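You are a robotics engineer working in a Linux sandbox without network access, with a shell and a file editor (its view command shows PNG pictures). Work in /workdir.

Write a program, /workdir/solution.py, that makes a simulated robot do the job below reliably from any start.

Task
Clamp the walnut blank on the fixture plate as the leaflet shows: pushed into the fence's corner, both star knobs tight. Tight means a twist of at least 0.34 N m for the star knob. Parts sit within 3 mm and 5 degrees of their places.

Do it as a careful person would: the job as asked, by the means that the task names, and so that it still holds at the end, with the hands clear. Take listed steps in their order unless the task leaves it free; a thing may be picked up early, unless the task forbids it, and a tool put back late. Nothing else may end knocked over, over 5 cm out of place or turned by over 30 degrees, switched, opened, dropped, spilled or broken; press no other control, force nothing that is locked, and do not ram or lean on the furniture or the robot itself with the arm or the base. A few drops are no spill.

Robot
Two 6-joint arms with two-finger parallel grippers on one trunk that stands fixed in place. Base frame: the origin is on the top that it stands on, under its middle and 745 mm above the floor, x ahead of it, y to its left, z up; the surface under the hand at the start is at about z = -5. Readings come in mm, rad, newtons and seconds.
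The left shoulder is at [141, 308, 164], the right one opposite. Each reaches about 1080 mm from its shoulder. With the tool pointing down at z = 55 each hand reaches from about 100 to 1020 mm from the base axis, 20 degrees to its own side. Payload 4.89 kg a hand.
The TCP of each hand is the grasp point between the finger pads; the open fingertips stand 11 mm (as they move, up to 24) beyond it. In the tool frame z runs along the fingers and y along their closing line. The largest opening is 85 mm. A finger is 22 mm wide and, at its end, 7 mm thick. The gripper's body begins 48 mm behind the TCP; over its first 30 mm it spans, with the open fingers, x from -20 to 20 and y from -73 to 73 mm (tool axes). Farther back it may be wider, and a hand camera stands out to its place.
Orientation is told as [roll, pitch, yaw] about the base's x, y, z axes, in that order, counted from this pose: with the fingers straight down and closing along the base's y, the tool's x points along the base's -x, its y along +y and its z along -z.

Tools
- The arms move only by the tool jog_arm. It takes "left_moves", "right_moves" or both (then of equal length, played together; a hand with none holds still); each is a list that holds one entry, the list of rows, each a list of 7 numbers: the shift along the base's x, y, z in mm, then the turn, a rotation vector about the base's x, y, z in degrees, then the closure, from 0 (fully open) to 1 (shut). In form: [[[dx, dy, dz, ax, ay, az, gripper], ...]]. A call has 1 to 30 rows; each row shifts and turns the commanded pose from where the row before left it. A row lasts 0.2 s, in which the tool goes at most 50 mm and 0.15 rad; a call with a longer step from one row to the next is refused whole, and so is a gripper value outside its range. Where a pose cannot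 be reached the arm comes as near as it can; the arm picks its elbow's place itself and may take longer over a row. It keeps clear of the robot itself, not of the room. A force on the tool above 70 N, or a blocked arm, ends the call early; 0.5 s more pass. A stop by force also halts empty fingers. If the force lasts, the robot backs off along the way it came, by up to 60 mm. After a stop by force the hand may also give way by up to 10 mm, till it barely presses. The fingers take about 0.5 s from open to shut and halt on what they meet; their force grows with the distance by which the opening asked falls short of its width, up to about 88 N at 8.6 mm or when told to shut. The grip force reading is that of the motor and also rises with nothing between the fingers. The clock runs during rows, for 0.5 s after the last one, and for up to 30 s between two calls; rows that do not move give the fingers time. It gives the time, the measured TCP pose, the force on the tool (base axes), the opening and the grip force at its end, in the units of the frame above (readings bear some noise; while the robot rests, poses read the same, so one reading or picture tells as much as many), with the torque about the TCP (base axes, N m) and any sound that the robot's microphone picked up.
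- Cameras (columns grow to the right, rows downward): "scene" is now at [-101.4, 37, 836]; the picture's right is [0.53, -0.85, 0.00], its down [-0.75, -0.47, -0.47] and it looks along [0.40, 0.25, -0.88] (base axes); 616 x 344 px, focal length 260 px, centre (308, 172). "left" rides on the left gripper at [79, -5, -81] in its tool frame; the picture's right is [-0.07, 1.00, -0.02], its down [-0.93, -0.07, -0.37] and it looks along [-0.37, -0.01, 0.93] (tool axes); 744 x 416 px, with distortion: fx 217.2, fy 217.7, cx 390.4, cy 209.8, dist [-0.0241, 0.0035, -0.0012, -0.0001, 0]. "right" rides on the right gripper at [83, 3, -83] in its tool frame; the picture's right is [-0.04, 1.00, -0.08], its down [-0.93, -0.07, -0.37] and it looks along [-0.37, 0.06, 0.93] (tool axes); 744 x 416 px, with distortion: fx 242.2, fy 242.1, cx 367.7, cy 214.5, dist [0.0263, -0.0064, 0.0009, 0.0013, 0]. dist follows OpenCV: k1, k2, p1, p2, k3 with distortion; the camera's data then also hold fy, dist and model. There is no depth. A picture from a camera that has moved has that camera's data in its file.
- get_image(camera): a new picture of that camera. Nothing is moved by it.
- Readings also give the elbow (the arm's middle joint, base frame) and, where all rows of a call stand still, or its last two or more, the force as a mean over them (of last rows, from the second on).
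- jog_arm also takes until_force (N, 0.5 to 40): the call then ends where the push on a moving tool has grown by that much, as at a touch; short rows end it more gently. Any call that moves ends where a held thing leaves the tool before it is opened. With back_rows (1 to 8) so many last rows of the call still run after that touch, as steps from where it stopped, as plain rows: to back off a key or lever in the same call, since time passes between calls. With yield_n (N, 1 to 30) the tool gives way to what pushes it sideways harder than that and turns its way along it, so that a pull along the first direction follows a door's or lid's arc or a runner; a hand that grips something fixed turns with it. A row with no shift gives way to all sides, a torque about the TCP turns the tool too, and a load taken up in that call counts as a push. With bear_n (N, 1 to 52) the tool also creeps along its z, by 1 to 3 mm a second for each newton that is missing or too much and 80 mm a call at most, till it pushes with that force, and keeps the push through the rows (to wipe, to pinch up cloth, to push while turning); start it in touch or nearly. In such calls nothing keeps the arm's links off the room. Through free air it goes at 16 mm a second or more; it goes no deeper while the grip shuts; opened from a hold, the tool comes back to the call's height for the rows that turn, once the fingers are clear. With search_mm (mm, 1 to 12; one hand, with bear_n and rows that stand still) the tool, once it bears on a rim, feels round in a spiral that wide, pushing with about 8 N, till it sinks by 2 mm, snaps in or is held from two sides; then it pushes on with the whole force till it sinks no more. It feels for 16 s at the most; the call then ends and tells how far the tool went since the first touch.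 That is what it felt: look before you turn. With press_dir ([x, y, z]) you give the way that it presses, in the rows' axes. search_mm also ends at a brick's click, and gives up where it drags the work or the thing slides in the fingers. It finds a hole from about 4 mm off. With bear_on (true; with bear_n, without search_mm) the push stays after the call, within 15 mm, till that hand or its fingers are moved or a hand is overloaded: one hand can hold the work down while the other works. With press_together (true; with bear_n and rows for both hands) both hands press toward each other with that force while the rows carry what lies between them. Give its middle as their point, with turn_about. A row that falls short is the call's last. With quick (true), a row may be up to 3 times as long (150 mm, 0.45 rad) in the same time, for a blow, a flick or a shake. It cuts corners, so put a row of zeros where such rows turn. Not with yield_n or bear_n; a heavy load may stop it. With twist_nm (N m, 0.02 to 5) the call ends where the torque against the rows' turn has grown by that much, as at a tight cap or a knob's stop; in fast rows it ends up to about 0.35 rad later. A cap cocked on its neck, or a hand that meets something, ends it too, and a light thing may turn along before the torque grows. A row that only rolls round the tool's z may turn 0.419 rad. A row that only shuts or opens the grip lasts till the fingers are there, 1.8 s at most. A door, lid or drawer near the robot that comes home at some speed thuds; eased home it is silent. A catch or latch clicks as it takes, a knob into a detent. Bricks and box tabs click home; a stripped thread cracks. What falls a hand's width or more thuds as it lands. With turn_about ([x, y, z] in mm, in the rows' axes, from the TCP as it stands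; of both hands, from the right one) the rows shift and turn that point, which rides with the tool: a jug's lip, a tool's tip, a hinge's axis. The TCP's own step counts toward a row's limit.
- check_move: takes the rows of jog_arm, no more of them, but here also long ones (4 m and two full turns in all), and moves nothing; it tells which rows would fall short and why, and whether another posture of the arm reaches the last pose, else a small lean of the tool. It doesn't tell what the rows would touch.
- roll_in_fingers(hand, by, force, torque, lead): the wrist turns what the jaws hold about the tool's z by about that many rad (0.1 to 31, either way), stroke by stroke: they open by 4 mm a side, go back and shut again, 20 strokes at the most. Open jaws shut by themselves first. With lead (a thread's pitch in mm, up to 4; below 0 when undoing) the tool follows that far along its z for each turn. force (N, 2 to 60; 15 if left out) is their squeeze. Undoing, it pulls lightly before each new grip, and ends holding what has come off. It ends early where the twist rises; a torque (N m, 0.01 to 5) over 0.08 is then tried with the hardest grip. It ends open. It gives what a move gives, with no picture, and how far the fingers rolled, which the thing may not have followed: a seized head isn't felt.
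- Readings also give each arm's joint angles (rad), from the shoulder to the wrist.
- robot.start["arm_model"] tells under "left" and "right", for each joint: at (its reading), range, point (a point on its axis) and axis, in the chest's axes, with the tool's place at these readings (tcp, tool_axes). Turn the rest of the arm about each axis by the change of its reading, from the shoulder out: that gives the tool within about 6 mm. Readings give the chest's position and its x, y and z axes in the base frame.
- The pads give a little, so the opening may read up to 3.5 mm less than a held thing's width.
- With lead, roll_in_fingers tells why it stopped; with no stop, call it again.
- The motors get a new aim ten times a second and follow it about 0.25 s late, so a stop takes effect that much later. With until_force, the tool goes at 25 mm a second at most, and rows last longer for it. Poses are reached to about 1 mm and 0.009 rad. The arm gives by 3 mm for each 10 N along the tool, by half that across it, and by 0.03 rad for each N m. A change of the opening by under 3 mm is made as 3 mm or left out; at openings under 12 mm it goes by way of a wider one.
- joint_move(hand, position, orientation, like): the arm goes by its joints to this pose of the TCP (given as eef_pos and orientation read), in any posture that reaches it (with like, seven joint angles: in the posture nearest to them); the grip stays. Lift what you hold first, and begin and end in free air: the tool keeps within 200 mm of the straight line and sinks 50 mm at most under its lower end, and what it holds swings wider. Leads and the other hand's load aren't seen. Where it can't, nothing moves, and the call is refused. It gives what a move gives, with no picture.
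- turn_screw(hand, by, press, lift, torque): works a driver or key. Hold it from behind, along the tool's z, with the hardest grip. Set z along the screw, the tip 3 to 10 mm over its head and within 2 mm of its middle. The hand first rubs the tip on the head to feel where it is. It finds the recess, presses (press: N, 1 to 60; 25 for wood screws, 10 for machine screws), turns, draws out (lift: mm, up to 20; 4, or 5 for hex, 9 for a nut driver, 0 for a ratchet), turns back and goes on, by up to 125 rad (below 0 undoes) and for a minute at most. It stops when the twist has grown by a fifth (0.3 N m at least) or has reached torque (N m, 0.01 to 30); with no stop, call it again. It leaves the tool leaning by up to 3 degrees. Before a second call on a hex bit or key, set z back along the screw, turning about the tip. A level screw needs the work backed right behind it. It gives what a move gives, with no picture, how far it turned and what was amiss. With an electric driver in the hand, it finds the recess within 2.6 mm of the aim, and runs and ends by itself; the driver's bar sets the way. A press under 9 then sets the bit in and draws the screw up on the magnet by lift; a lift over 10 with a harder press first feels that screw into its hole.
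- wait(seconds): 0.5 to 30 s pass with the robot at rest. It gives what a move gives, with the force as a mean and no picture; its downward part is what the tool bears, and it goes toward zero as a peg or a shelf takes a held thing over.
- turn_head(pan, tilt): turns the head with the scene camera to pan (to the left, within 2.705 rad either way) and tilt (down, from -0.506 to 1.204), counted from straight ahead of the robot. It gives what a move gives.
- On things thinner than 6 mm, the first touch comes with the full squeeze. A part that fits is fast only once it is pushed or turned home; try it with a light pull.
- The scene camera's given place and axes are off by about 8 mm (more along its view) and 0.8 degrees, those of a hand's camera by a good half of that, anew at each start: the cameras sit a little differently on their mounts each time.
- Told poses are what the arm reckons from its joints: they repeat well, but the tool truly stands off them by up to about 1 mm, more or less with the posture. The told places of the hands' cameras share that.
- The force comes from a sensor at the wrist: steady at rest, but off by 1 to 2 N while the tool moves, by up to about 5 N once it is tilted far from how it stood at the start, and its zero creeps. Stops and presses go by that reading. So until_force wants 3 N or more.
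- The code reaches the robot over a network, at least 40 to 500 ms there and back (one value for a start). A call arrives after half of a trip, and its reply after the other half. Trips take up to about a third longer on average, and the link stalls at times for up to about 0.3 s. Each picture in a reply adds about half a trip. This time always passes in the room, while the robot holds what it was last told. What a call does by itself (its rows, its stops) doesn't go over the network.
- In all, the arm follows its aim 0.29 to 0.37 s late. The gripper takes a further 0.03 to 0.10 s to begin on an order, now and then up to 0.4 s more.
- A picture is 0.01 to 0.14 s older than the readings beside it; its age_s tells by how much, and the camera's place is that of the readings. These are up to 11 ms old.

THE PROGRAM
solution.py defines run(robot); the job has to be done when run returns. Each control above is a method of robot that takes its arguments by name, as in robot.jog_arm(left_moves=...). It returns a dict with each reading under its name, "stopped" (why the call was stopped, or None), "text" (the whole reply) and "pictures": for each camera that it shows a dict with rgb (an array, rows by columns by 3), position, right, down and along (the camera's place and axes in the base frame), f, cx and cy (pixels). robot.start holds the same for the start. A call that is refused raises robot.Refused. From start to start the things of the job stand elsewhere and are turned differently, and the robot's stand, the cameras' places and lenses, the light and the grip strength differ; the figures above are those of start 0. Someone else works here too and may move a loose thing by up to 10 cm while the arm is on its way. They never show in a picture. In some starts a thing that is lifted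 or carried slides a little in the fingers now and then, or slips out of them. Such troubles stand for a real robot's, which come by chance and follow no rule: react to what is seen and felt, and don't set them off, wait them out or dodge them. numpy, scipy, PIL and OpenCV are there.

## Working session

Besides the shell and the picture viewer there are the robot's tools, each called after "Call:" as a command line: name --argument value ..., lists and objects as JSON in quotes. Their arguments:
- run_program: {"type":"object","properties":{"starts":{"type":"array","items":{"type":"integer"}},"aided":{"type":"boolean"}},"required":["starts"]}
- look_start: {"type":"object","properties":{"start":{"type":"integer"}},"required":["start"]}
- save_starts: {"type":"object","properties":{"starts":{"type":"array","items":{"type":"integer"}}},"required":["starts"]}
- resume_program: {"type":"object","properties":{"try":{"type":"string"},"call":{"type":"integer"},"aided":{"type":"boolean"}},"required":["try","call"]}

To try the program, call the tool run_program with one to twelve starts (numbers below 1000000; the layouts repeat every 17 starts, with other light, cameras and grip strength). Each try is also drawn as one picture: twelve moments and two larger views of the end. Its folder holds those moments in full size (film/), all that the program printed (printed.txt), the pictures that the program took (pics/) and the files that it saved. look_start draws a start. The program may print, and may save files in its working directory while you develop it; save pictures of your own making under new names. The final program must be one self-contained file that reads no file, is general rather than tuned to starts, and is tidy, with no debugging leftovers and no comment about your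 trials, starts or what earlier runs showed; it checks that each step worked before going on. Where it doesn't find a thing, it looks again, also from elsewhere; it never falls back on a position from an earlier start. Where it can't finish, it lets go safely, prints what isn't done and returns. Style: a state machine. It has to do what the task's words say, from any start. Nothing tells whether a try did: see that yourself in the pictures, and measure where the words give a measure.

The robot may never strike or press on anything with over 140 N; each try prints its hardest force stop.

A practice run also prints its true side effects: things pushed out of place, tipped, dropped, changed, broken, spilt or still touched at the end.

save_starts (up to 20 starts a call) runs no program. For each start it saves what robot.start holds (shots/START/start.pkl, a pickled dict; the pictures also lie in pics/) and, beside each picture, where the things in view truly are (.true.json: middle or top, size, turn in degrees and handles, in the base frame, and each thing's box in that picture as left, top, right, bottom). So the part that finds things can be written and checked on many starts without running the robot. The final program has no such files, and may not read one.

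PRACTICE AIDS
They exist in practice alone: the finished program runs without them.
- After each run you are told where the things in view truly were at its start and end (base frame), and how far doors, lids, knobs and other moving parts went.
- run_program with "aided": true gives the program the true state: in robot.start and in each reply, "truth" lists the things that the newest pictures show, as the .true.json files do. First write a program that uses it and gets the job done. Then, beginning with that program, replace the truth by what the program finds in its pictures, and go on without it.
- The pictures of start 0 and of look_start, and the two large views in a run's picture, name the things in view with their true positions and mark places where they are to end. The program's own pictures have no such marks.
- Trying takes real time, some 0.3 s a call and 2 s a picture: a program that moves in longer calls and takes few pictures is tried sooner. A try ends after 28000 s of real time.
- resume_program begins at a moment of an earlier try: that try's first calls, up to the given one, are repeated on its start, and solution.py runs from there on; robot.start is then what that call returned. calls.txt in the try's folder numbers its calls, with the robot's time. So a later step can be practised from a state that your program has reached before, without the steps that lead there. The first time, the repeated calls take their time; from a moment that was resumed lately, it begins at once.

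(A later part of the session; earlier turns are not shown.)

Call:
run_program --starts '[1,2,3,6,9,10,13,15]' --aided true

```text
start 1: the program ran to its end; ended at 1270 s after 657 calls; force stops 0; side effects: none; picture: runs/021_start1/film.png
truly, at the start (base frame, mm): corner fence middle [262.0, 744.0, 5.0], turned -69.0 degrees; walnut blank middle [477.0, 751.0, 8.0], turned 76.0 degrees; locating pin middle [515.0, 592.0, 20.0], turned 9.0 degrees; heel post middle [503.0, 245.0, 21.0], turned -106.0 degrees; clamp arm middle [501.0, 351.0, 4.0], turned 170.0 degrees; thick washer middle [543.0, 501.0, 10.0], turned 174.0 degrees; locating pin middle [412.0, 297.0, 20.0], turned -10.0 degrees; heel post middle [152.0, 355.0, 21.0], turned 82.0 degrees; clamp arm middle [456.0, 193.0, 4.0], turned -66.0 degrees; thick washer middle [534.0, 422.0, 10.0], turned 174.0 degrees; star knob middle [372.0, 98.0, 12.0], turned -124.0 degrees; star knob middle [511.0, 84.0, 12.0], turned 60.0 degrees; red gear middle [445.0, 29.0, 15.0], turned 174.0 degrees; tall spacer middle [429.0, -53.0, 9.0], turned -152.0 degrees; yellow gear middle [271.0, 9.0, 16.0], turned -144.0 degrees; tall spacer middle [382.0, -98.0, 9.0], turned 174.0 degrees
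truly, at the end (base frame, mm): corner fence middle [425.0, 493.0, 25.0], turned -96.0 degrees; walnut blank middle [403.0, 478.0, 28.0], turned 84.0 degrees; locating pin middle [437.0, 414.0, 25.0], turned 9.0 degrees; heel post middle [333.0, 543.0, 28.0], turned -76.0 degrees; clamp arm middle [350.0, 424.0, 41.0], turned -96.0 degrees; thick washer middle [372.0, 539.0, 48.0], turned 78.0 degrees; locating pin middle [454.0, 570.0, 25.0], turned 39.0 degrees; heel post middle [321.0, 427.0, 28.0], turned -23.0 degrees; clamp arm middle [362.0, 541.0, 41.0], turned -96.0 degrees; thick washer middle [359.0, 423.0, 48.0], turned 84.0 degrees; star knob middle [373.0, 538.0, 63.0], turned -15.0 degrees; star knob middle [358.0, 422.0, 63.0], turned -177.0 degrees; fixture leaflet middle [676.0, 401.0, 130.0], turned -98.0 degrees; green gear middle [267.0, -94.0, 14.0], turned -120.0 degrees; white gear middle [281.0, -227.0, 9.0], turned -129.0 degrees; tall spacer middle [333.0, -149.0, 9.0], turned 151.0 degrees
PICK: the fingers met something on their way down
PICK: the fingers met something on their way down
APPROACH: the left arm has no free way
APPROACH: the right arm has no free way
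APPROACH: the left arm has no free way
APPROACH: the right arm has no free way
TIGHTEN: the pads slip on the right star knob
The right star knob is tight at 0.62 N m.
The left star knob is tight at 0.60 N m.

start 2: the program ran to its end; ended at 1335 s after 647 calls; force stops 0; side effects: none; picture: runs/021_start2/film.png
truly, at the start (base frame, mm): corner fence middle [456.0, 724.0, -4.0], turned -82.0 degrees; walnut blank middle [205.0, 600.0, -2.0], turned 76.0 degrees; heel post middle [435.0, 402.0, 11.0], turned -52.0 degrees; clamp arm middle [418.0, 269.0, -5.0], turned 106.0 degrees; thick washer middle [493.0, 467.0, 0.0], turned 174.0 degrees; heel post middle [347.0, 243.0, 11.0], turned 79.0 degrees; clamp arm middle [359.0, 161.0, -5.0], turned -105.0 degrees; thick washer middle [485.0, 387.0, 0.0], turned 174.0 degrees; star knob middle [494.0, 151.0, 2.0], turned -124.0 degrees; fixture leaflet middle [638.0, 397.0, 116.0], turned -96.0 degrees; red gear middle [371.0, 33.0, 7.0], turned 178.0 degrees; short spacer middle [407.0, -97.0, -6.0], turned 160.0 degrees; tall spacer middle [332.0, -69.0, 0.0], turned -162.0 degrees; yellow gear middle [241.0, -31.0, 5.0], turned -151.0 degrees; tall spacer middle [305.0, -114.0, 0.0], turned 176.0 degrees; short spacer middle [433.0, -172.0, -6.0], turned 115.0 degrees
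truly, at the end (base frame, mm): corner fence middle [372.0, 457.0, 14.0], turned -96.0 degrees; walnut blank middle [352.0, 442.0, 17.0], turned 84.0 degrees; locating pin middle [385.0, 382.0, 14.0], turned 15.0 degrees; heel post middle [274.0, 393.0, 17.0], turned -91.0 degrees; clamp arm middle [302.0, 391.0, 30.0], turned -96.0 degrees; thick washer middle [322.0, 501.0, 37.0], turned 87.0 degrees; locating pin middle [400.0, 530.0, 14.0], turned -21.0 degrees; heel post middle [285.0, 504.0, 17.0], turned 118.0 degrees; clamp arm middle [313.0, 502.0, 30.0], turned -96.0 degrees; thick washer middle [311.0, 390.0, 37.0], turned 81.0 degrees; star knob middle [309.0, 389.0, 51.0], turned -167.0 degrees; star knob middle [323.0, 500.0, 51.0], turned 11.0 degrees; fixture leaflet middle [638.0, 397.0, 116.0], turned -96.0 degrees; green gear middle [221.0, -159.0, 7.0], turned -49.0 degrees; yellow gear middle [241.0, -31.0, 5.0], turned -151.0 degrees; white gear middle [217.0, -276.0, 0.0], turned 169.0 degrees
PICK: the fence isn't between the fingers
TIGHTEN: the pads slip on the right star knob
TIGHTEN: the pads slip on the right star knob
The right star knob is tight at 0.64 N m.
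The left star knob is tight at 0.67 N m.

start 3: the program ran to its end; ended at 1159 s after 626 calls; force stops 0; side effects: none; picture: runs/021_start3/film.png
truly, at the start (base frame, mm): corner fence middle [376.0, 775.0, 4.0], turned -61.0 degrees; walnut blank middle [180.0, 829.0, 7.0], turned 66.0 degrees; locating pin middle [195.0, 518.0, 18.0], turned 87.0 degrees; heel post middle [358.0, 214.0, 19.0], turned 148.0 degrees; clamp arm middle [437.0, 354.0, 3.0], turned -121.0 degrees; thick washer middle [510.0, 546.0, 8.0], turned 177.0 degrees; heel post middle [370.0, 311.0, 19.0], turned 83.0 degrees; clamp arm middle [401.0, 216.0, 3.0], turned 17.0 degrees; thick washer middle [505.0, 466.0, 8.0], turned 177.0 degrees; star knob middle [206.0, 192.0, 10.0], turned -13.0 degrees; star knob middle [460.0, 163.0, 10.0], turned -5.0 degrees; red gear middle [426.0, 81.0, 15.0], turned 134.0 degrees; tall spacer middle [388.0, 23.0, 8.0], turned -168.0 degrees; short spacer middle [479.0, -3.0, 2.0], turned 129.0 degrees; tall spacer middle [415.0, -17.0, 8.0], turned -161.0 degrees; short spacer middle [450.0, -66.0, 2.0], turned 152.0 degrees
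truly, at the end (base frame, mm): corner fence middle [390.0, 532.0, 23.0], turned -93.0 degrees; walnut blank middle [371.0, 516.0, 25.0], turned 87.0 degrees; locating pin middle [415.0, 606.0, 23.0], turned 149.0 degrees; heel post middle [293.0, 463.0, 25.0], turned 176.0 degrees; clamp arm middle [322.0, 462.0, 38.0], turned -93.0 degrees; locating pin middle [406.0, 457.0, 23.0], turned -168.0 degrees; heel post middle [300.0, 576.0, 25.0], turned 105.0 degrees; clamp arm middle [329.0, 574.0, 38.0], turned -93.0 degrees; star knob middle [330.0, 461.0, 59.0], turned 152.0 degrees; star knob middle [337.0, 574.0, 59.0], turned 137.0 degrees; white gear middle [251.0, -175.0, 7.0], turned -141.0 degrees; green gear middle [265.0, -22.0, 15.0], turned -114.0 degrees; tall spacer middle [364.0, -127.0, 8.0], turned -165.0 degrees; fixture leaflet middle [648.0, 454.0, 141.0], turned -92.0 degrees; gear board middle [392.0, -338.0, 32.0], turned -96.0 degrees; tall spacer middle [415.0, -17.0, 8.0], turned -161.0 degrees
APPROACH: the left arm has no free way
PICK: the fingers met something on their way down
TIGHTEN: the pads slip on the right star knob
TIGHTEN: the pads slip on the right star knob
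The right star knob is tight at 0.63 N m.
The left star knob is tight at 0.60 N m.

start 6: the program ran to its end; ended at 457 s after 258 calls; force stops 0; side effects: none; picture: runs/021_start6/film.png
truly, at the start (base frame, mm): corner fence middle [528.0, 612.0, 4.0], turned -108.0 degrees; walnut blank middle [360.0, 597.0, 7.0], turned -32.0 degrees; locating pin middle [209.0, 378.0, 18.0], turned -149.0 degrees; heel post middle [448.0, 233.0, 19.0], turned -68.0 degrees; clamp arm middle [69.0, 236.0, 3.0], turned -97.0 degrees; thick washer middle [515.0, 391.0, 9.0], turned 153.0 degrees; locating pin middle [325.0, 78.0, 18.0], turned -65.0 degrees; heel post middle [171.0, 420.0, 19.0], turned 116.0 degrees; clamp arm middle [408.0, 139.0, 3.0], turned 16.0 degrees; thick washer middle [497.0, 302.0, 9.0], turned 167.0 degrees; star knob middle [181.0, 281.0, 10.0], turned -17.0 degrees; star knob middle [517.0, 126.0, 10.0], turned 164.0 degrees; gear toy leaflet middle [476.0, -494.0, 132.0], turned -103.0 degrees; short spacer middle [363.0, -222.0, 2.0], turned 162.0 degrees; short spacer middle [404.0, -141.0, 2.0], turned 179.0 degrees; short spacer middle [321.0, -258.0, 2.0], turned 167.0 degrees
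truly, at the end (base frame, mm): corner fence middle [395.0, 385.0, 23.0], turned -103.0 degrees; walnut blank middle [373.0, 373.0, 26.0], turned 77.0 degrees; locating pin middle [398.0, 308.0, 23.0], turned 110.0 degrees; heel post middle [313.0, 443.0, 26.0], turned -58.0 degrees; clamp arm middle [69.0, 236.0, 3.0], turned -97.0 degrees; locating pin middle [432.0, 455.0, 23.0], turned 2.0 degrees; heel post middle [171.0, 420.0, 19.0], turned 116.0 degrees; clamp arm middle [408.0, 139.0, 3.0], turned 16.0 degrees; star knob middle [181.0, 281.0, 10.0], turned -17.0 degrees; star knob middle [517.0, 126.0, 10.0], turned 164.0 degrees
APPROACH: the left arm has no free way
PICK: the fingers met something on their way down
RECOVER: the right arm was held up: it fell short of its aim
RECOVER: the right arm was held up: it fell short of its aim
RECOVER: the right arm was held up: it fell short of its aim
RECOVER: the right arm was held up: it fell short of its aim
RECOVER: the right arm was held up: it fell short of its aim
RECOVER: the right arm was held up: it fell short of its aim
RECOVER: the right arm was held up: it fell short of its aim
RECOVER: the right arm was held up: it fell short of its aim
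RECOVER: the right arm was held up: it fell short of its aim
RECOVER: the right arm was held up: it fell short of its aim
RECOVER: the right arm was held up: it fell short of its aim
RECOVER: the right arm was held up: it fell short of its aim
RECOVER: the right arm was held up: it fell short of its aim
RECOVER: the right arm was held up: it fell short of its aim
RECOVER: the right arm was held up: it fell short of its aim
RECOVER: the right arm was held up: it fell short of its aim
RECOVER: the right arm was held up: it fell short of its aim
RECOVER: the right arm was held up: it fell short of its aim
RECOVER: the right arm was held up: it fell short of its aim
RECOVER: the right arm was held up: it fell short of its aim
RECOVER: the right arm was held up: it fell short of its aim
RECOVER: the right arm was held up: it fell short of its aim
Not done: the right heel post isn't fitted.
Not done: the left clamp arm isn't fitted.
Not done: the right clamp arm isn't fitted.
Not done: the left washer isn't fitted.
Not done: the right washer isn't fitted.
Not done: the left star knob isn't fitted.
Not done: the right star knob isn't fitted.

start 9: the program ran to its end; ended at 1711 s after 779 calls; force stops 0; side effects: none; picture: runs/021_start9/film.png
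truly, at the start (base frame, mm): corner fence middle [361.0, 704.0, -1.0], turned -97.0 degrees; heel post middle [463.0, 96.0, 15.0], turned 73.0 degrees; clamp arm middle [352.0, 197.0, -2.0], turned -29.0 degrees; thick washer middle [393.0, 436.0, 4.0], turned 176.0 degrees; heel post middle [321.0, 27.0, 15.0], turned -157.0 degrees; clamp arm middle [294.0, 145.0, -2.0], turned 50.0 degrees; thick washer middle [388.0, 356.0, 4.0], turned 176.0 degrees; star knob middle [-63.0, 332.0, 6.0], turned -51.0 degrees; star knob middle [156.0, 14.0, 6.0], turned -158.0 degrees; fixture leaflet middle [532.0, 450.0, 117.0], turned -89.0 degrees; short spacer middle [368.0, -146.0, -3.0], turned 174.0 degrees; red gear middle [299.0, -47.0, 10.0], turned 146.0 degrees; short spacer middle [323.0, -183.0, -3.0], turned 143.0 degrees; tall spacer middle [252.0, -109.0, 4.0], turned -177.0 degrees
truly, at the end (base frame, mm): corner fence middle [273.0, 422.0, 18.0], turned -94.0 degrees; walnut blank middle [253.0, 406.0, 21.0], turned -94.0 degrees; locating pin middle [289.0, 345.0, 18.0], turned -128.0 degrees; heel post middle [175.0, 352.0, 21.0], turned -60.0 degrees; clamp arm middle [211.0, 465.0, 35.0], turned -94.0 degrees; thick washer middle [214.0, 350.0, 42.0], turned -90.0 degrees; locating pin middle [299.0, 498.0, 18.0], turned -124.0 degrees; heel post middle [182.0, 467.0, 21.0], turned 107.0 degrees; clamp arm middle [204.0, 351.0, 35.0], turned -93.0 degrees; thick washer middle [220.0, 465.0, 42.0], turned -76.0 degrees; star knob middle [213.0, 348.0, 56.0], turned -77.0 degrees; star knob middle [222.0, 464.0, 56.0], turned -26.0 degrees; yellow gear middle [141.0, -86.0, 11.0], turned -119.0 degrees; green gear middle [116.0, -193.0, 10.0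], turned -100.0 degrees; tall spacer middle [247.0, -155.0, 4.0], turned 169.0 degrees; tall spacer middle [252.0, -109.0, 4.0], turned -177.0 degrees
The right star knob is tight at 0.60 N m.
The left star knob is tight at 0.62 N m.

start 10: the program ran to its end; ended at 1111 s after 546 calls; force stops 0; side effects: the hand isn't clear of pallet knob1; picture: runs/021_start10/film.png
truly, at the start (base frame, mm): corner fence middle [357.0, 318.0, 3.0], turned -105.0 degrees; walnut blank middle [194.0, 283.0, 6.0], turned -139.0 degrees; clamp arm middle [343.0, -118.0, 2.0], turned -100.0 degrees; thick washer middle [467.0, 89.0, 7.0], turned -178.0 degrees; clamp arm middle [440.0, -159.0, 2.0], turned 166.0 degrees; thick washer middle [470.0, 9.0, 7.0], turned -178.0 degrees; star knob middle [344.0, -288.0, 9.0], turned 133.0 degrees; fixture leaflet middle [635.0, 49.0, 134.0], turned -90.0 degrees; red gear middle [460.0, -400.0, 12.0], turned 174.0 degrees; short spacer middle [461.0, -467.0, 1.0], turned 169.0 degrees; yellow gear middle [346.0, -415.0, 13.0], turned -122.0 degrees; tall spacer middle [373.0, -479.0, 7.0], turned 175.0 degrees
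truly, at the end (base frame, mm): corner fence middle [350.0, 64.0, 22.0], turned -88.0 degrees; walnut blank middle [332.0, 46.0, 25.0], turned -88.0 degrees; clamp arm middle [283.0, 102.0, 38.0], turned -88.0 degrees; clamp arm middle [287.0, -14.0, 38.0], turned -88.0 degrees; star knob middle [291.0, 100.0, 59.0], turned -154.0 degrees; star knob middle [76.0, -304.0, 9.0], turned 105.0 degrees; yellow gear middle [346.0, -415.0, 13.0], turned -122.0 degrees; green gear middle [254.0, -536.0, 14.0], turned -56.0 degrees; tall spacer middle [373.0, -479.0, 7.0], turned 175.0 degrees; white gear middle [247.0, -632.0, 7.0], turned -152.0 degrees; tall spacer middle [391.0, -527.0, 7.0], turned -178.0 degrees; red gear middle [460.0, -400.0, 12.0], turned 174.0 degrees; short spacer middle [461.0, -467.0, 1.0], turned 169.0 degrees; tall spacer middle [419.0, -580.0, 7.0], turned -141.0 degrees; fixture leaflet middle [635.0, 49.0, 134.0], turned -90.0 degrees; short spacer middle [461.0, -523.0, 1.0], turned -162.0 degrees
PICK: the fence isn't between the fingers
PICK: the fingers don't hold the right washer
PICK: the fingers met something on their way down
PICK: the fingers met something on their way down
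RECOVER: the right arm was held up: it fell short of its aim
RECOVER: the right arm was held up: it fell short of its aim
RECOVER: the right arm was held up: it fell short of its aim
RECOVER: the right arm was held up: it fell short of its aim
RECOVER: the right arm was held up: it fell short of its aim
RECOVER: the right arm was held up: it fell short of its aim
RECOVER: the right arm was held up: it fell short of its aim
RECOVER: the right arm was held up: it fell short of its aim
RECOVER: the right arm was held up: it fell short of its aim
RECOVER: the right arm was held up: it fell short of its aim
RECOVER: the right arm was held up: it fell short of its aim
RECOVER: the right arm was held up: it fell short of its aim
RECOVER: the right arm was held up: it fell short of its aim
RECOVER: the right arm was held up: it fell short of its aim
RECOVER: the right arm was held up: it fell short of its aim
RECOVER: the right arm was held up: it fell short of its aim
RECOVER: the right arm was held up: it fell short of its aim
RECOVER: the right arm was held up: it fell short of its aim
RECOVER: the right arm was held up: it fell short of its aim
RECOVER: the right arm was held up: it fell short of its aim
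RECOVER: the right arm was held up: it fell short of its aim
RECOVER: the right arm was held up: it fell short of its aim
Not done: the right star knob isn't fitted.
Not done: the left star knob isn't tight.

start 13: the program ran to its end; ended at 1186 s after 628 calls; force stops 0; side effects: none; picture: runs/021_start13/film.png
truly, at the start (base frame, mm): corner fence middle [411.0, 445.0, 0.0], turned -92.0 degrees; walnut blank middle [95.0, 265.0, 3.0], turned 47.0 degrees; heel post middle [427.0, 30.0, 15.0], turned -144.0 degrees; clamp arm middle [236.0, -171.0, -1.0], turned -174.0 degrees; thick washer middle [486.0, 221.0, 5.0], turned 175.0 degrees; heel post middle [197.0, -112.0, 15.0], turned -31.0 degrees; clamp arm middle [481.0, -9.0, -1.0], turned -2.0 degrees; thick washer middle [479.0, 141.0, 5.0], turned 175.0 degrees; star knob middle [390.0, -168.0, 6.0], turned 9.0 degrees; star knob middle [113.0, -23.0, 6.0], turned 32.0 degrees; fixture leaflet middle [616.0, 93.0, 118.0], turned -95.0 degrees; red gear middle [337.0, -247.0, 11.0], turned 177.0 degrees
truly, at the end (base frame, mm): corner fence middle [367.0, 211.0, 19.0], turned -95.0 degrees; walnut blank middle [347.0, 195.0, 22.0], turned 85.0 degrees; locating pin middle [381.0, 133.0, 19.0], turned -110.0 degrees; heel post middle [266.0, 143.0, 22.0], turned -160.0 degrees; clamp arm middle [305.0, 256.0, 35.0], turned -95.0 degrees; thick washer middle [315.0, 255.0, 43.0], turned -94.0 degrees; locating pin middle [395.0, 286.0, 19.0], turned -50.0 degrees; clamp arm middle [294.0, 141.0, 35.0], turned -95.0 degrees; thick washer middle [304.0, 140.0, 43.0], turned -94.0 degrees; star knob middle [315.0, 253.0, 57.0], turned -57.0 degrees; star knob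 middle [304.0, 141.0, 57.0], turned 69.0 degrees; yellow gear middle [255.0, -267.0, 9.0], turned -110.0 degrees; red gear middle [337.0, -247.0, 11.0], turned 177.0 degrees; tall spacer middle [321.0, -306.0, 4.0], turned 178.0 degrees; green gear middle [260.0, -373.0, 9.0], turned -104.0 degrees; tall spacer middle [335.0, -381.0, 4.0], turned 175.0 degrees
INSERT: the left locating pin doesn't go home
INSERT: the right arm was held up: stopped in row 7 (right hand): the held thing left the tool; the commanded pose is now the measured one
RECOVER: the left heel post slipped out
PICK: the left clamp arm isn't between the fingers
TIGHTEN: the pads slip on the right star knob
The right star knob is tight at 0.71 N m.
The left star knob is tight at 0.62 N m.
Not done: the right washer sits 3 mm off its place.

start 15: the program ran to its end; ended at 1270 s after 598 calls; force stops 0; side effects: none; picture: runs/021_start15/film.png
truly, at the start (base frame, mm): corner fence middle [208.0, 438.0, -3.0], turned -53.0 degrees; walnut blank middle [-11.0, 248.0, 0.0], turned -46.0 degrees; locating pin middle [274.0, 334.0, 12.0], turned 53.0 degrees; heel post middle [281.0, 41.0, 13.0], turned -13.0 degrees; clamp arm middle [360.0, 63.0, -4.0], turned -86.0 degrees; thick washer middle [332.0, 251.0, 2.0], turned -176.0 degrees; heel post middle [255.0, -17.0, 2.0], turned 94.0 degrees; clamp arm middle [345.0, -54.0, -4.0], turned -79.0 degrees; thick washer middle [339.0, 172.0, 2.0], turned -176.0 degrees; star knob middle [-30.0, 123.0, 3.0], turned 170.0 degrees; star knob middle [122.0, -157.0, 3.0], turned -171.0 degrees; fixture leaflet middle [465.0, 323.0, 115.0], turned -80.0 degrees; red gear middle [262.0, -199.0, 8.0], turned 161.0 degrees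; short spacer middle [367.0, -284.0, -5.0], turned 173.0 degrees
truly, at the end (base frame, mm): corner fence middle [217.0, 222.0, 17.0], turned -86.0 degrees; walnut blank middle [199.0, 203.0, 19.0], turned -86.0 degrees; locating pin middle [244.0, 146.0, 17.0], turned 109.0 degrees; clamp arm middle [156.0, 140.0, 33.0], turned -85.0 degrees; thick washer middle [166.0, 140.0, 40.0], turned -173.0 degrees; locating pin middle [232.0, 301.0, 17.0], turned 19.0 degrees; heel post middle [127.0, 137.0, 19.0], turned 64.0 degrees; clamp arm middle [148.0, 256.0, 33.0], turned -85.0 degrees; thick washer middle [157.0, 257.0, 40.0], turned 96.0 degrees; star knob middle [166.0, 138.0, 55.0], turned -89.0 degrees; star knob middle [157.0, 255.0, 55.0], turned -111.0 degrees; fixture leaflet middle [465.0, 323.0, 115.0], turned -80.0 degrees
PICK: the fingers don't hold the right washer
The right star knob is tight at 0.63 N m.
The left star knob is tight at 0.60 N m.
```

```bash
cd /workdir; grep '!' tmp/sim.out; python3 tmp/sum.py 021 | cut -c1-170
```

```text
7.1 11s R1/0 R1/0 L28/45 !!blank [105. 285.  -0.] R2/0 L2/0 R5/0 R5/8 R5/0 R5/0 R1/0 R3/16 r*7 r*7 r*7 r*7
13.1 10s L0/0 L0/0 L3/0 !!ASIDE/DRAG blank[ 62.52 287.35   2.65] L2/0 L2/0 L5/0 L12/8 L4/0 L4/0 L2/0 L2/0 l*7 l*7 l*7 l*7
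15.1 13s R2/0 R1/0 !!ASIDE/DRAG fence[108.13 548.65  -3.3 ] R6/0 R2/0 R15/45 R5/8 R5/0 R4/0 R4/0 R4/16 L7/0 r*5 r*7 r*7 r*7
7.2 12s R1/0 R1/0 R4/8 !!blank [ 77. 307.  -0.] R3/16 R4/0 R1/0 R5/0 R5/0 R5/0 R2/0 L5/16 r*7 r*7 r*7 r*7
8.2 14s R1/0 R1/0 R7/16 !!ASIDE/DRAG blank[ 81.85 283.83   1.84] L2/0 L3/8 L2/0 L4/0 L6/0 L7/0 L1/0 L2/0 l*7 l*7 l*7 l*7
10.2 12s L1/0 R1/0 R4/8 !!ASIDE/DRAG blank[132.97 327.29   5.24] R2/0 R2/0 R2/0 R5/0 R3/0 R3/0 R1/0 L8/25 r*7 r*7 r*7 r*7
11.2 13s L1/0 R5/16 L3/0 !!ASIDE/DRAG blank[208.48 484.72   5.43] L1/0 L2/0 L3/0 L5/0 L4/0 L4/0 L1/0 L2/0 l*7 l*7 l*7 l*7
13.2 17s !r !r !r L0/0 L0/0 L2/0 !!ASIDE/DRAG blank[ 34.07 309.71   2.65] L2/0 L2/0 L4/0 L7/0 L4/0 L4/0 L2/0 L2/0 l*7 l*7 l*7 l*7
15.2 42s !r !r R2/0 R1/0 L5/16 R6/8 R2/0 L19/45 R3/0 R5/0 R4/0 R4/0 L7/8 L7/0 r*5 r*7 r*7 r*7
5.3 11s L0/0 L0/0 L6/0 L2/0 L2/0 L3/16 L3/0 !!ASIDE/DRAG arm[170.91 448.13  -5.24] L3/0 L3/0 L1/0 L1/0 l*7 l*7 l*7 l*7
7.3 11s R1/0 R1/8 R5/8 !!ASIDE/DRAG blank[123.64 250.96  -0.36] R2/0 L3/0 R2/0 R8/8 R5/0 R5/0 R3/0 L5/0 r*7 r*7 r*7 r*7
11.3 9s !r L1/0 R1/0 L3/0 L10/16 L2/0 L2/0 L1/0 L3/0 L4/0 L4/0 L1/0 L1/0 l*7 l*7 l*7 l*7
== runs/021_start1
   [169] slid 0.98 [-0.09 -0.43 3.56 0. -0.24 -0.12] < blank
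   [212] SETBACK the fingers met something on their way down < right heel post
   [220] look_for post 1 [152. 355. 21.] 0.62 < right heel post
   [232] examine post [152.27 355.31 20.78] 3 [151.72 355.64 20.09] 0.82 0 < right heel post
   [240] SETBACK the fingers met something on their way down < right heel post
   [247] look_for post 1 [152. 355. 21.] 0.78 < right heel post
   [261] examine post [152.49 354.76 20.78] 3 [151.89 355.2 20.85] 0.87 1 < right heel post
   [264] NOTE travel left 18.0 True 2 < right heel post
   [265] NOTE travel left 33.0 True 2 < right heel post
   [266] NOTE travel left 50.0 True 2 < right heel post
   [266] SETBACK the left arm has no free way < right heel post
   [268] NOTE travel right 18.0 True 2 < right heel post
   [269] NOTE travel right 33.0 True 2 < right heel post
   [272] NOTE travel right 50.0 True 2 < right heel post
   [272] SETBACK the right arm has no free way < right heel post
   [274] NOTE travel left 18.0 True 2 < right heel post
   [275] NOTE travel left 33.0 True 2 < right heel post
   [276] NOTE travel left 50.0 True 2 < right heel post
   [276] SETBACK the left arm has no free way < right heel post
   [278] NOTE travel right 18.0 True 2 < right heel post
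   [279] NOTE travel right 33.0 True 2 < right heel post
   [282] NOTE travel right 50.0 True 2 < right heel post
   [282] SETBACK the right arm has no free way < right heel post
   [412] held 0.34 [-0.42 -0.15 0. 0. 0. 0.05] < left star knob
   [412] slid 0.9 [-1.44 0.08 -2.37 0. 0.78 0.01] < left star knob
   [419] SEARCHED [ 1.96 -1.81 2.72 0.18 0.08 -0.24] [-0.1 -0.1 1. ] < left star knob
   [504] held 0.25 [-0.13 0.22 0. 0. 0. 0.02] < right star knob
   [504] slid 0.69 [-3.2 -0.12 -0.26 0. 12.15 -0.02] < right star knob
   [507] slid 0.86 [ -0.24 0.29 -1.39 0. -10.98 0.06] < right star knob
   [511] SEARCHED [ 1.74 -2.79 1.86 -0.16 0.69 -3.36] [-0.9 1.1 1.3] < right star knob
   [606] TW n=17 0.51 0.5 0.52 0.53 0.44
   [606] SETBACK the pads slip on the right star knob < 
   [623] TW n=5 0.56 0.34 0.62 0.67 0.71
   [647] TW n=16 0.56 0.6 0.6 0.19 0.65
   2 tight; 0 not done; [657] cpu 51
   TEXT 212 right hand out of reach, approached as far as the arm can: row 19 (row 19: the arm would meet the robot's body; short by 4.0 mm and 0.0 rad)
   TEXT 240 left hand out of reach, approached as far as the arm can: row 21 (row 21: the arm would meet the robot's body; short by 4.0 mm and 0.0 rad)
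== runs/021_start2
   [163] sight fence 0.3 [-1.85 -0.96 0. 0. 0. 0.08] < fence
   [163] SETBACK the fence isn't between the fingers < fence
   [169] look_for fence 1 [444. 789. -4.] 0.72 < fence
   [181] examine fence [444.15 788.73 -4.2 ] 3 [442.92 798.57 -4.2 ] 0.88 0 < fence
   [375] slid 0.9 [ 1.98 -0.3 -2.33 0. 0.81 0.01] < left star knob
   [382] SEARCHED [ 1.37 -1.41 2.64 -0.54 -1.01 -3.22] [ 1.1 -0.4 1.2] < left star knob
   [569] TW n=13 0.45 0.4 0.34 0.36 0.39
   [569] SETBACK the pads slip on the right star knob < 
   [591] TW n=10 0.47 0.39 0.44 0.34 0.43
   [591] SETBACK the pads slip on the right star knob < 
   [608] TW n=5 0.64 0.63 0.59 0.69 0.85
   [637] TW n=21 0.48 0.76 0.67 0.58 0.81
   [647] check 0.5 [-0.38 0.48] left heel post < 
   [647] check 0.63 [-2.81 0.4 ] right washer < 
   2 tight; 0 not done; [647] cpu 48
== runs/021_start3
   [97] survey 19 0.84 rack 0.58 block 0.88 blank 0.89 fence 0.82 knob 0.84 knob 0.71 arm 0.91 arm 0.77 post 0.88 post 0.76 pin 0.94 pin 0.82 washer 0.75 washer 0.69 < le
   [101] sight pin 0.42 [-1.23 -0.6 0. 0. 0. 0. ] < left locating pin
   [113] held 0.44 [ 0.02 -0.07 0. 0. 0. 0. ] < left locating pin
   [119] check 0.53 [ 0.39 -0.11] left locating pin < left locating pin
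   [120] NOTE travel left 18.0 True 2 < right locating pin
   [121] NOTE travel left 33.0 True 2 < right locating pin
   [122] NOTE travel left 50.0 True 2 < right locating pin
   [122] SETBACK the left arm has no free way < right locating pin
   [131] SETBACK the fingers met something on their way down < right locating pin
   [137] look_for pin 1 [157. 363. 18.] 0.70 < right locating pin
   [151] examine pin [156.89 363.17 17.85] 3 [156.4 363.71 18.34] 0.85 1 < right locating pin
   [282] slid 0.91 [-0.4 0.27 2.27 0. 0.25 -0.16] < left clamp arm
   [285] slid 0.89 [-0.71 -0.31 2.01 0. 0.55 0.07] < left clamp arm
   [550] TW n=17 0.49 0.41 0.47 0.42 0.42
   [550] SETBACK the pads slip on the right star knob < 
   [572] TW n=10 0.41 0.44 0.43 0.41 0.45
   [572] SETBACK the pads slip on the right star knob < 
   [589] TW n=5 0.63 0.61 0.52 0.66 0.68
   [614] TW n=17 0.55 0.48 0.6 0.66 0.67
   [624] check 0.51 [0.15 0.86] left heel post < 
   [624] check 0.47 [0.04 0.42] right heel post < 
   [624] check 0.54 [0.03 0.77] left washer < 
   [624] check 0.38 [-0.65 -0.33] right washer < 
   2 tight; 0 not done; [626] cpu 43
   TEXT 131 right hand out of reach, approached as far as the arm can: row 17 (row 17: the arm would meet the robot's body; short by 4.0 mm and 0.0 rad)
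== runs/021_start6
   [102] held 0.49 [-0.09 -0.13 0. 0. 0. -0. ] < left locating pin
   [204] NOTE travel left 18.0 True 2 < right heel post
   [205] NOTE travel left 33.0 True 2 < right heel post
   [206] NOTE travel left 50.0 True 2 < right heel post
   [206] SETBACK the left arm has no free way < right heel post
   [214] SETBACK the fingers met something on their way down < right heel post
   [216] SETBACK the right arm was held up: it fell short of its aim < right heel post
   [218] SETBACK the right arm was held up: it fell short of its aim < right heel post
   [220] SETBACK the right arm was held up: it fell short of its aim < right heel post
   [222] SETBACK the right arm was held up: it fell short of its aim < right heel post
   [224] SETBACK the right arm was held up: it fell short of its aim < right heel post
   [226] SETBACK the right arm was held up: it fell short of its aim < right heel post
   [228] SETBACK the right arm was held up: it fell short of its aim < right heel post
   [230] SETBACK the right arm was held up: it fell short of its aim < right heel post
   [232] SETBACK the right arm was held up: it fell short of its aim < right heel post
   [234] SETBACK the right arm was held up: it fell short of its aim < right heel post
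   [236] SETBACK the right arm was held up: it fell short of its aim < right heel post
   [238] SETBACK the right arm was held up: it fell short of its aim < right heel post
   [240] SETBACK the right arm was held up: it fell short of its aim < right heel post
   [242] SETBACK the right arm was held up: it fell short of its aim < right heel post
   [244] SETBACK the right arm was held up: it fell short of its aim < right heel post
   [246] SETBACK the right arm was held up: it fell short of its aim < right heel post
   [248] SETBACK the right arm was held up: it fell short of its aim < right heel post
   [250] SETBACK the right arm was held up: it fell short of its aim < right heel post
   [252] SETBACK the right arm was held up: it fell short of its aim < right heel post
   [254] SETBACK the right arm was held up: it fell short of its aim < right heel post
   [256] SETBACK the right arm was held up: it fell short of its aim < right heel post
   [258] SETBACK the right arm was held up: it fell short of its aim < right heel post
   0 tight; 7 not done; [258] cpu 32
   TEXT 214 right hand out of reach, approached as far as the arm can: row 16 (row 16: the arm would meet the robot's body; short by 4.0 mm and 0.0 rad)
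   TEXT 216 right hand out of reach, approached as far as the arm can: row 2 (row 2: the arm would meet the robot's body; short by 6.0 mm and 0.0 rad)
   TEXT 218 right hand out of reach, approached as far as the arm can: row 1 (row 1: the arm would meet the robot's body; short by 7.0 mm and 0.0 rad)
   TEXT 220 right hand out of reach, approached as far as the arm can: row 1 (row 1: the arm would meet the robot's body; short by 7.0 mm and 0.0 rad)
   TEXT 222 right hand out of reach, approached as far as the arm can: row 1 (row 1: the arm would meet the robot's body; short by 8.0 mm and 0.0 rad)
   TEXT 224 right hand out of reach, approached as far as the arm can: row 1 (row 1: the arm would meet the robot's body; short by 8.0 mm and 0.0 rad)
   TEXT 226 right hand out of reach, approached as far as the arm can: row 1 (row 1: the arm would meet the robot's body; short by 8.0 mm and 0.0 rad)
   TEXT 228 right hand out of reach, approached as far as the arm can: row 1 (row 1: the arm would meet the robot's body; short by 8.0 mm and 0.0 rad)
   TEXT 230 right hand out of reach, approached as far as the arm can: row 1 (row 1: the arm would meet the robot's body; short by 8.0 mm and 0.0 rad)
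   TEXT 232 right hand out of reach, approached as far as the arm can: row 1 (row 1: the arm would meet the robot's body; short by 8.0 mm and 0.0 rad)
   TEXT 234 right hand out of reach, approached as far as the arm can: row 1 (row 1: the arm would meet the robot's body; short by 8.0 mm and 0.0 rad)
   TEXT 236 right hand out of reach, approached as far as the arm can: row 1 (row 1: the arm would meet the robot's body; short by 8.0 mm and 0.0 rad)
   TEXT 238 right hand out of reach, approached as far as the arm can: row 1 (row 1: the arm would meet the robot's body; short by 8.0 mm and 0.0 rad)
   TEXT 240 right hand out of reach, approached as far as the arm can: row 1 (row 1: the arm would meet the robot's body; short by 8.0 mm and 0.0 rad)
   TEXT 242 right hand out of reach, approached as far as the arm can: row 1 (row 1: the arm would meet the robot's body; short by 8.0 mm and 0.0 rad)
   TEXT 244 right hand out of reach, approached as far as the arm can: row 1 (row 1: the arm would meet the robot's body; short by 8.0 mm and 0.0 rad)
   TEXT 246 right hand out of reach, approached as far as the arm can: row 1 (row 1: the arm would meet the robot's body; short by 8.0 mm and 0.0 rad)
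   TEXT 248 right hand out of reach, approached as far as the arm can: row 1 (row 1: the arm would meet the robot's body; short by 8.0 mm and 0.0 rad)
   TEXT 250 right hand out of reach, approached as far as the arm can: row 1 (row 1: the arm would meet the robot's body; short by 8.0 mm and 0.0 rad)
   TEXT 252 right hand out of reach, approached as far as the arm can: row 1 (row 1: the arm would meet the robot's body; short by 8.0 mm and 0.0 rad)
   TEXT 254 right hand out of reach, approached as far as the arm can: row 1 (row 1: the arm would meet the robot's body; short by 8.0 mm and 0.0 rad)
   TEXT 256 right hand out of reach, approached as far as the arm can: row 1 (row 1: the arm would meet the robot's body; short by 8.0 mm and 0.0 rad)
   TEXT 258 right hand out of reach, approached as far as the arm can: row 1 (row 1: the arm would meet the robot's body; short by 8.0 mm and 0.0 rad)
== runs/021_start9
   [96] survey 20 0.9 rack 0.72 block 0.94 blank 0.66 fence 0.59 knob 0.79 knob 0.66 arm 0.96 arm 0.78 post 0.84 post 0.75 pin 0.87 pin 0.66 washer 0.90 washer 0.86 < lef
   [144] SEARCHED [ 0.34 0.79 -1.01 0.92 0.04 0.1 ] [-0.4 -0.5 3.1] < right locating pin
   [189] plate 0.51 [ 0.55 0.19 -0.03 0. 0. -0.03] < blank
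   [212] held 0.23 [-0.03 0.03 0. 0. 0. 0. ] < left heel post
   [219] SEARCHED [-0.56 -0.36 1.48 0.06 -2.33 -0.12] [ 0. -1.6 0.5] < left heel post
   [362] held 0.38 [-0.31 0.1 0. 0. 0. -0.03] < left star knob
   [378] check 0.53 [ 0.63 -0.26] left star knob < right star knob
   [551] slid 0.83 [ 1.87 -0.04 -2.04 0. 0.45 0.01] < right star knob
   [740] TW n=15 0.48 0.48 0.66 0.6 0.65
   [767] TW n=17 0.53 0.55 0.62 0.62 0.63
   [777] check 0.32 [-0.21 0.22] right locating pin < 
   [777] check 0.41 [0.44 0.13] left heel post < 
   [777] check 0.3 [ 0.93 -0.1 ] right heel post < 
   [777] check 0.28 [-1.58 -1.4 ] left washer < 
   [777] check 0.14 [-0.48 0.51] right washer < 
   2 tight; 0 not done; [779] cpu 47
== runs/021_start10
   [58] NOTE travel left 18.0 False 2 < left locating pin
   [58] NOTE travel left 33.0 False 2 < left locating pin
   [58] NOTE travel left 50.0 False 2 < left locating pin
   [58] look_from the left arm has no free way < left locating pin
   [145] sight fence 0.02 [-0.42 -2.52 0. 0. 0. -2.08] < fence
   [145] SETBACK the fence isn't between the fingers < fence
   [151] look_for fence 1 < fence
   [155] look_for fence 2 [432. 364. 3.] 0.96 < fence
   [167] examine fence [431.9 363.92 2.85] 3 [431.69 364.08 2.85] 0.91 0 < fence
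   [197] sight blank 0.4 [ 0.42 -0.38 0. 0. 0. 0.2 ] < blank
   [341] SETBACK the fingers don't hold the right washer < right washer
   [347] look_for washer 1 [467. 9. 8.] 0.74 [473. -14. 8.] 0.41 [472. 33. 8.] 0.37 < right washer
   [361] examine washer [466.91 9.22 7.5 ] 3 [467.26 9.22 7.28] 0.81 5 < right washer
   [469] SETBACK the fingers met something on their way down < right star knob
   [475] look_for knob 1 [ 78. -305. 9.] 0.69 [ 47. -341. 9.] 0.39 [ 137. -333. 9.] 0.33 < right star knob
   [494] examine knob [ 77.73 -305.08 8.96] 3 [ 77.49 -306.11 9.29] 0.84 1 < right star knob
   [502] SETBACK the fingers met something on their way down < right star knob
   [504] SETBACK the right arm was held up: it fell short of its aim < right star knob
   [506] SETBACK the right arm was held up: it fell short of its aim < right star knob
   [508] SETBACK the right arm was held up: it fell short of its aim < right star knob
   [510] SETBACK the right arm was held up: it fell short of its aim < right star knob
   [512] SETBACK the right arm was held up: it fell short of its aim < right star knob
   [514] SETBACK the right arm was held up: it fell short of its aim < right star knob
   [516] SETBACK the right arm was held up: it fell short of its aim < right star knob
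   [518] SETBACK the right arm was held up: it fell short of its aim < right star knob
   [520] SETBACK the right arm was held up: it fell short of its aim < right star knob
   [522] SETBACK the right arm was held up: it fell short of its aim < right star knob
   [524] SETBACK the right arm was held up: it fell short of its aim < right star knob
   [526] SETBACK the right arm was held up: it fell short of its aim < right star knob
   [528] SETBACK the right arm was held up: it fell short of its aim < right star knob
   [530] SETBACK the right arm was held up: it fell short of its aim < right star knob
   [532] SETBACK the right arm was held up: it fell short of its aim < right star knob
   [534] SETBACK the right arm was held up: it fell short of its aim < right star knob
   [536] SETBACK the right arm was held up: it fell short of its aim < right star knob
   [538] SETBACK the right arm was held up: it fell short of its aim < right star knob
   [540] SETBACK the right arm was held up: it fell short of its aim < right star knob
   [542] SETBACK the right arm was held up: it fell short of its aim < right star knob
   [544] SETBACK the right arm was held up: it fell short of its aim < right star knob
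   [546] SETBACK the right arm was held up: it fell short of its aim < right star knob
   0 tight; 2 not done; [546] cpu 61
   TEXT 469 left hand out of reach, approached as far as the arm can: row 21 (row 21: the arm would meet the robot's body; short by 4.0 mm and 0.0 rad)
   TEXT 502 right hand out of reach, approached as far as the arm can: row 22 (row 22: the arm would meet the robot's body; short by 4.0 mm and 0.0 rad)
   TEXT 504 right hand out of reach, approached as far as the arm can: row 1 (row 1: the arm would meet the robot's body; short by 5.0 mm and 0.0 rad)
   TEXT 506 right hand out of reach, approached as far as the arm can: row 1 (row 1: the arm would meet the robot's body; short by 6.0 mm and 0.0 rad)
   TEXT 508 right hand out of reach, approached as far as the arm can: row 1 (row 1: the arm would meet the robot's body; short by 7.0 mm and 0.0 rad)
   TEXT 510 right hand out of reach, approached as far as the arm can: row 1 (row 1: the arm would meet the robot's body; short by 7.0 mm and 0.0 rad)
   TEXT 512 right hand out of reach, approached as far as the arm can: row 1 (row 1: the arm would meet the robot's body; short by 8.0 mm and 0.0 rad)
   TEXT 514 right hand out of reach, approached as far as the arm can: row 1 (row 1: the arm would meet the robot's body; short by 8.0 mm and 0.0 rad)
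   TEXT 516 right hand out of reach, approached as far as the arm can: row 1 (row 1: the arm would meet the robot's body; short by 8.0 mm and 0.0 rad)
   TEXT 518 right hand out of reach, approached as far as the arm can: row 1 (row 1: the arm would meet the robot's body; short by 8.0 mm and 0.0 rad)
   TEXT 520 right hand out of reach, approached as far as the arm can: row 1 (row 1: the arm would meet the robot's body; short by 8.0 mm and 0.0 rad)
   TEXT 522 right hand out of reach, approached as far as the arm can: row 1 (row 1: the arm would meet the robot's body; short by 8.0 mm and 0.0 rad)
   TEXT 524 right hand out of reach, approached as far as the arm can: row 1 (row 1: the arm would meet the robot's body; short by 8.0 mm and 0.0 rad)
   TEXT 526 right hand out of reach, approached as far as the arm can: row 1 (row 1: the arm would meet the robot's body; short by 8.0 mm and 0.0 rad)
   TEXT 528 right hand out of reach, approached as far as the arm can: row 1 (row 1: the arm would meet the robot's body; short by 8.0 mm and 0.0 rad)
   TEXT 530 right hand out of reach, approached as far as the arm can: row 1 (row 1: the arm would meet the robot's body; short by 8.0 mm and 0.0 rad)
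   TEXT 532 right hand out of reach, approached as far as the arm can: row 1 (row 1: the arm would meet the robot's body; short by 8.0 mm and 0.0 rad)
   TEXT 534 right hand out of reach, approached as far as the arm can: row 1 (row 1: the arm would meet the robot's body; short by 8.0 mm and 0.0 rad)
   TEXT 536 right hand out of reach, approached as far as the arm can: row 1 (row 1: the arm would meet the robot's body; short by 8.0 mm and 0.0 rad)
   TEXT 538 right hand out of reach, approached as far as the arm can: row 1 (row 1: the arm would meet the robot's body; short by 8.0 mm and 0.0 rad)
   TEXT 540 right hand out of reach, approached as far as the arm can: row 1 (row 1: the arm would meet the robot's body; short by 8.0 mm and 0.0 rad)
   TEXT 542 right hand out of reach, approached as far as the arm can: row 1 (row 1: the arm would meet the robot's body; short by 8.0 mm and 0.0 rad)
   TEXT 544 right hand out of reach, approached as far as the arm can: row 1 (row 1: the arm would meet the robot's body; short by 8.0 mm and 0.0 rad)
   TEXT 546 right hand out of reach, approached as far as the arm can: row 1 (row 1: the arm would meet the robot's body; short by 8.0 mm and 0.0 rad)
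== runs/021_start13
   [111] slid 0.66 [-0.54 -0.19 0.16 0. -7.87 0. ] < left locating pin
   [115] SEARCHED [ 1.35 -1.91 12.48 0.45 -0.22 -0.41] [ 1.8 0.8 -0.4] < left locating pin
   [115] SETBACK the left locating pin doesn't go home < left locating pin
   [120] held 0.19 [-0.15 0.21 0. 0. 0. -0.01] < left locating pin
   [120] slid 0.81 [ 0.13 0.07 -1.27 0. 15.55 -0. ] < left locating pin
   [164] held 0.44 [0.92 0.51 0. 0. 0. 0.05] < fence
   [164] slid 0.97 [ 1.2 0.06 5.94 0. -0.16 0.07] < fence
   [218] SETBACK the right arm was held up: stopped in row 7 (right hand): the held thing left the tool; the commanded pose is now the measured one < left heel post
   [218] SETBACK the left heel post slipped out < left heel post
   [268] sight arm 0.13 [ 1.27 -0.24 0. 0. 0. 0.5 ] < left clamp arm
   [268] SETBACK the left clamp arm isn't between the fingers < left clamp arm
   [275] look_for arm 1 [ 303. -179. -1.] 0.91 < left clamp arm
   [291] examine arm [ 303.23 -178.75 -1.04] 3 [ 302.36 -178.56 -1.04] 0.97 0 < left clamp arm
   [480] held 0.24 [-0.8 0.33 0. 0. 0. -0.09] < right star knob
   [480] slid 0.95 [ 6.19 0.54 0. 0. 0.12 -0.01] < right star knob
   [571] TW n=17 0.47 0.47 0.47 0.47 0.47
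   [571] SETBACK the pads slip on the right star knob < 
   [588] TW n=5 0.62 0.68 0.71 0.72 0.72
   [614] TW n=18 0.62 0.6 0.42 0.75 0.65
   [626] check 0.45 [1.04 0.16] left locating pin < 
   [626] check 0.36 [0.39 0.14] right locating pin < 
   [626] check 0.33 [ 0.38 -0.41] left heel post < 
   [626] check 0.08 [-0.05 -0.33] right heel post < 
   [626] check 0.42 [-1.37 -0.86] left washer < 
   [626] check 0.42 [-2.13 -2.45] right washer < 
   2 tight; 1 not done; [628] cpu 47
   TEXT 218 stopped in row 7 (right hand): the held thing left the tool; the commanded pose is now the measured one
== runs/021_start15
   [91] NOTE travel right 18.0 False 2 < left locating pin
   [91] NOTE travel right 33.0 False 2 < left locating pin
   [91] NOTE travel right 50.0 False 2 < left locating pin
   [91] look_from the right arm has no free way < left locating pin
   [102] NOTE travel left 18.0 False 1 < left locating pin
   [102] NOTE travel left 33.0 False 1 < left locating pin
   [102] NOTE travel left 50.0 False 1 < left locating pin
   [244] SEARCHED [-0.61 1. 4.75 0.47 0.81 -0.38] [-1.5 -0.9 3. ] < right heel post
   [261] slid 0.9 [ 0.21 -0.16 1.9 0. 1.58 -0.16] < left clamp arm
   [327] SETBACK the fingers don't hold the right washer < right washer
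   [333] look_for washer 1 [358. 253. -7.] 0.72 [333. 275. 1.] 0.41 [336. 193. 1.] 0.31 < right washer
   [346] examine washer [357.51 253.36 -6.91] 3 [357.23 253.53 -6.91] 0.80 0 < right washer
   [352] sight washer 0.52 [-0.43 -0.22 0. 0. 0. 0. ] < right washer
   [371] NOTE travel left 18.0 True 1 < left star knob
   [386] held 0.23 [-0.17 0.34 0. 0. 0. 0. ] < left star knob
   [386] slid 0.87 [ 5.13 0.16 -0.51 0. 2.21 0.02] < left star knob
   [562] TW n=17 0.49 0.67 0.63 0.39 0.72
   [588] TW n=16 0.48 0.57 0.6 0.63 0.68
   [598] check 0.29 [-0.05 0.19] right locating pin < 
   [598] check 0.27 [ 0.05 -0.06] left heel post < 
   [598] check 0.0 [0. 0.] right heel post < 
   [598] check 0.39 [-1.68 -1.27] left washer < 
   [598] check 0.52 [-1.84 1.64] right washer < 
   2 tight; 0 not done; [598] cpu 52
```

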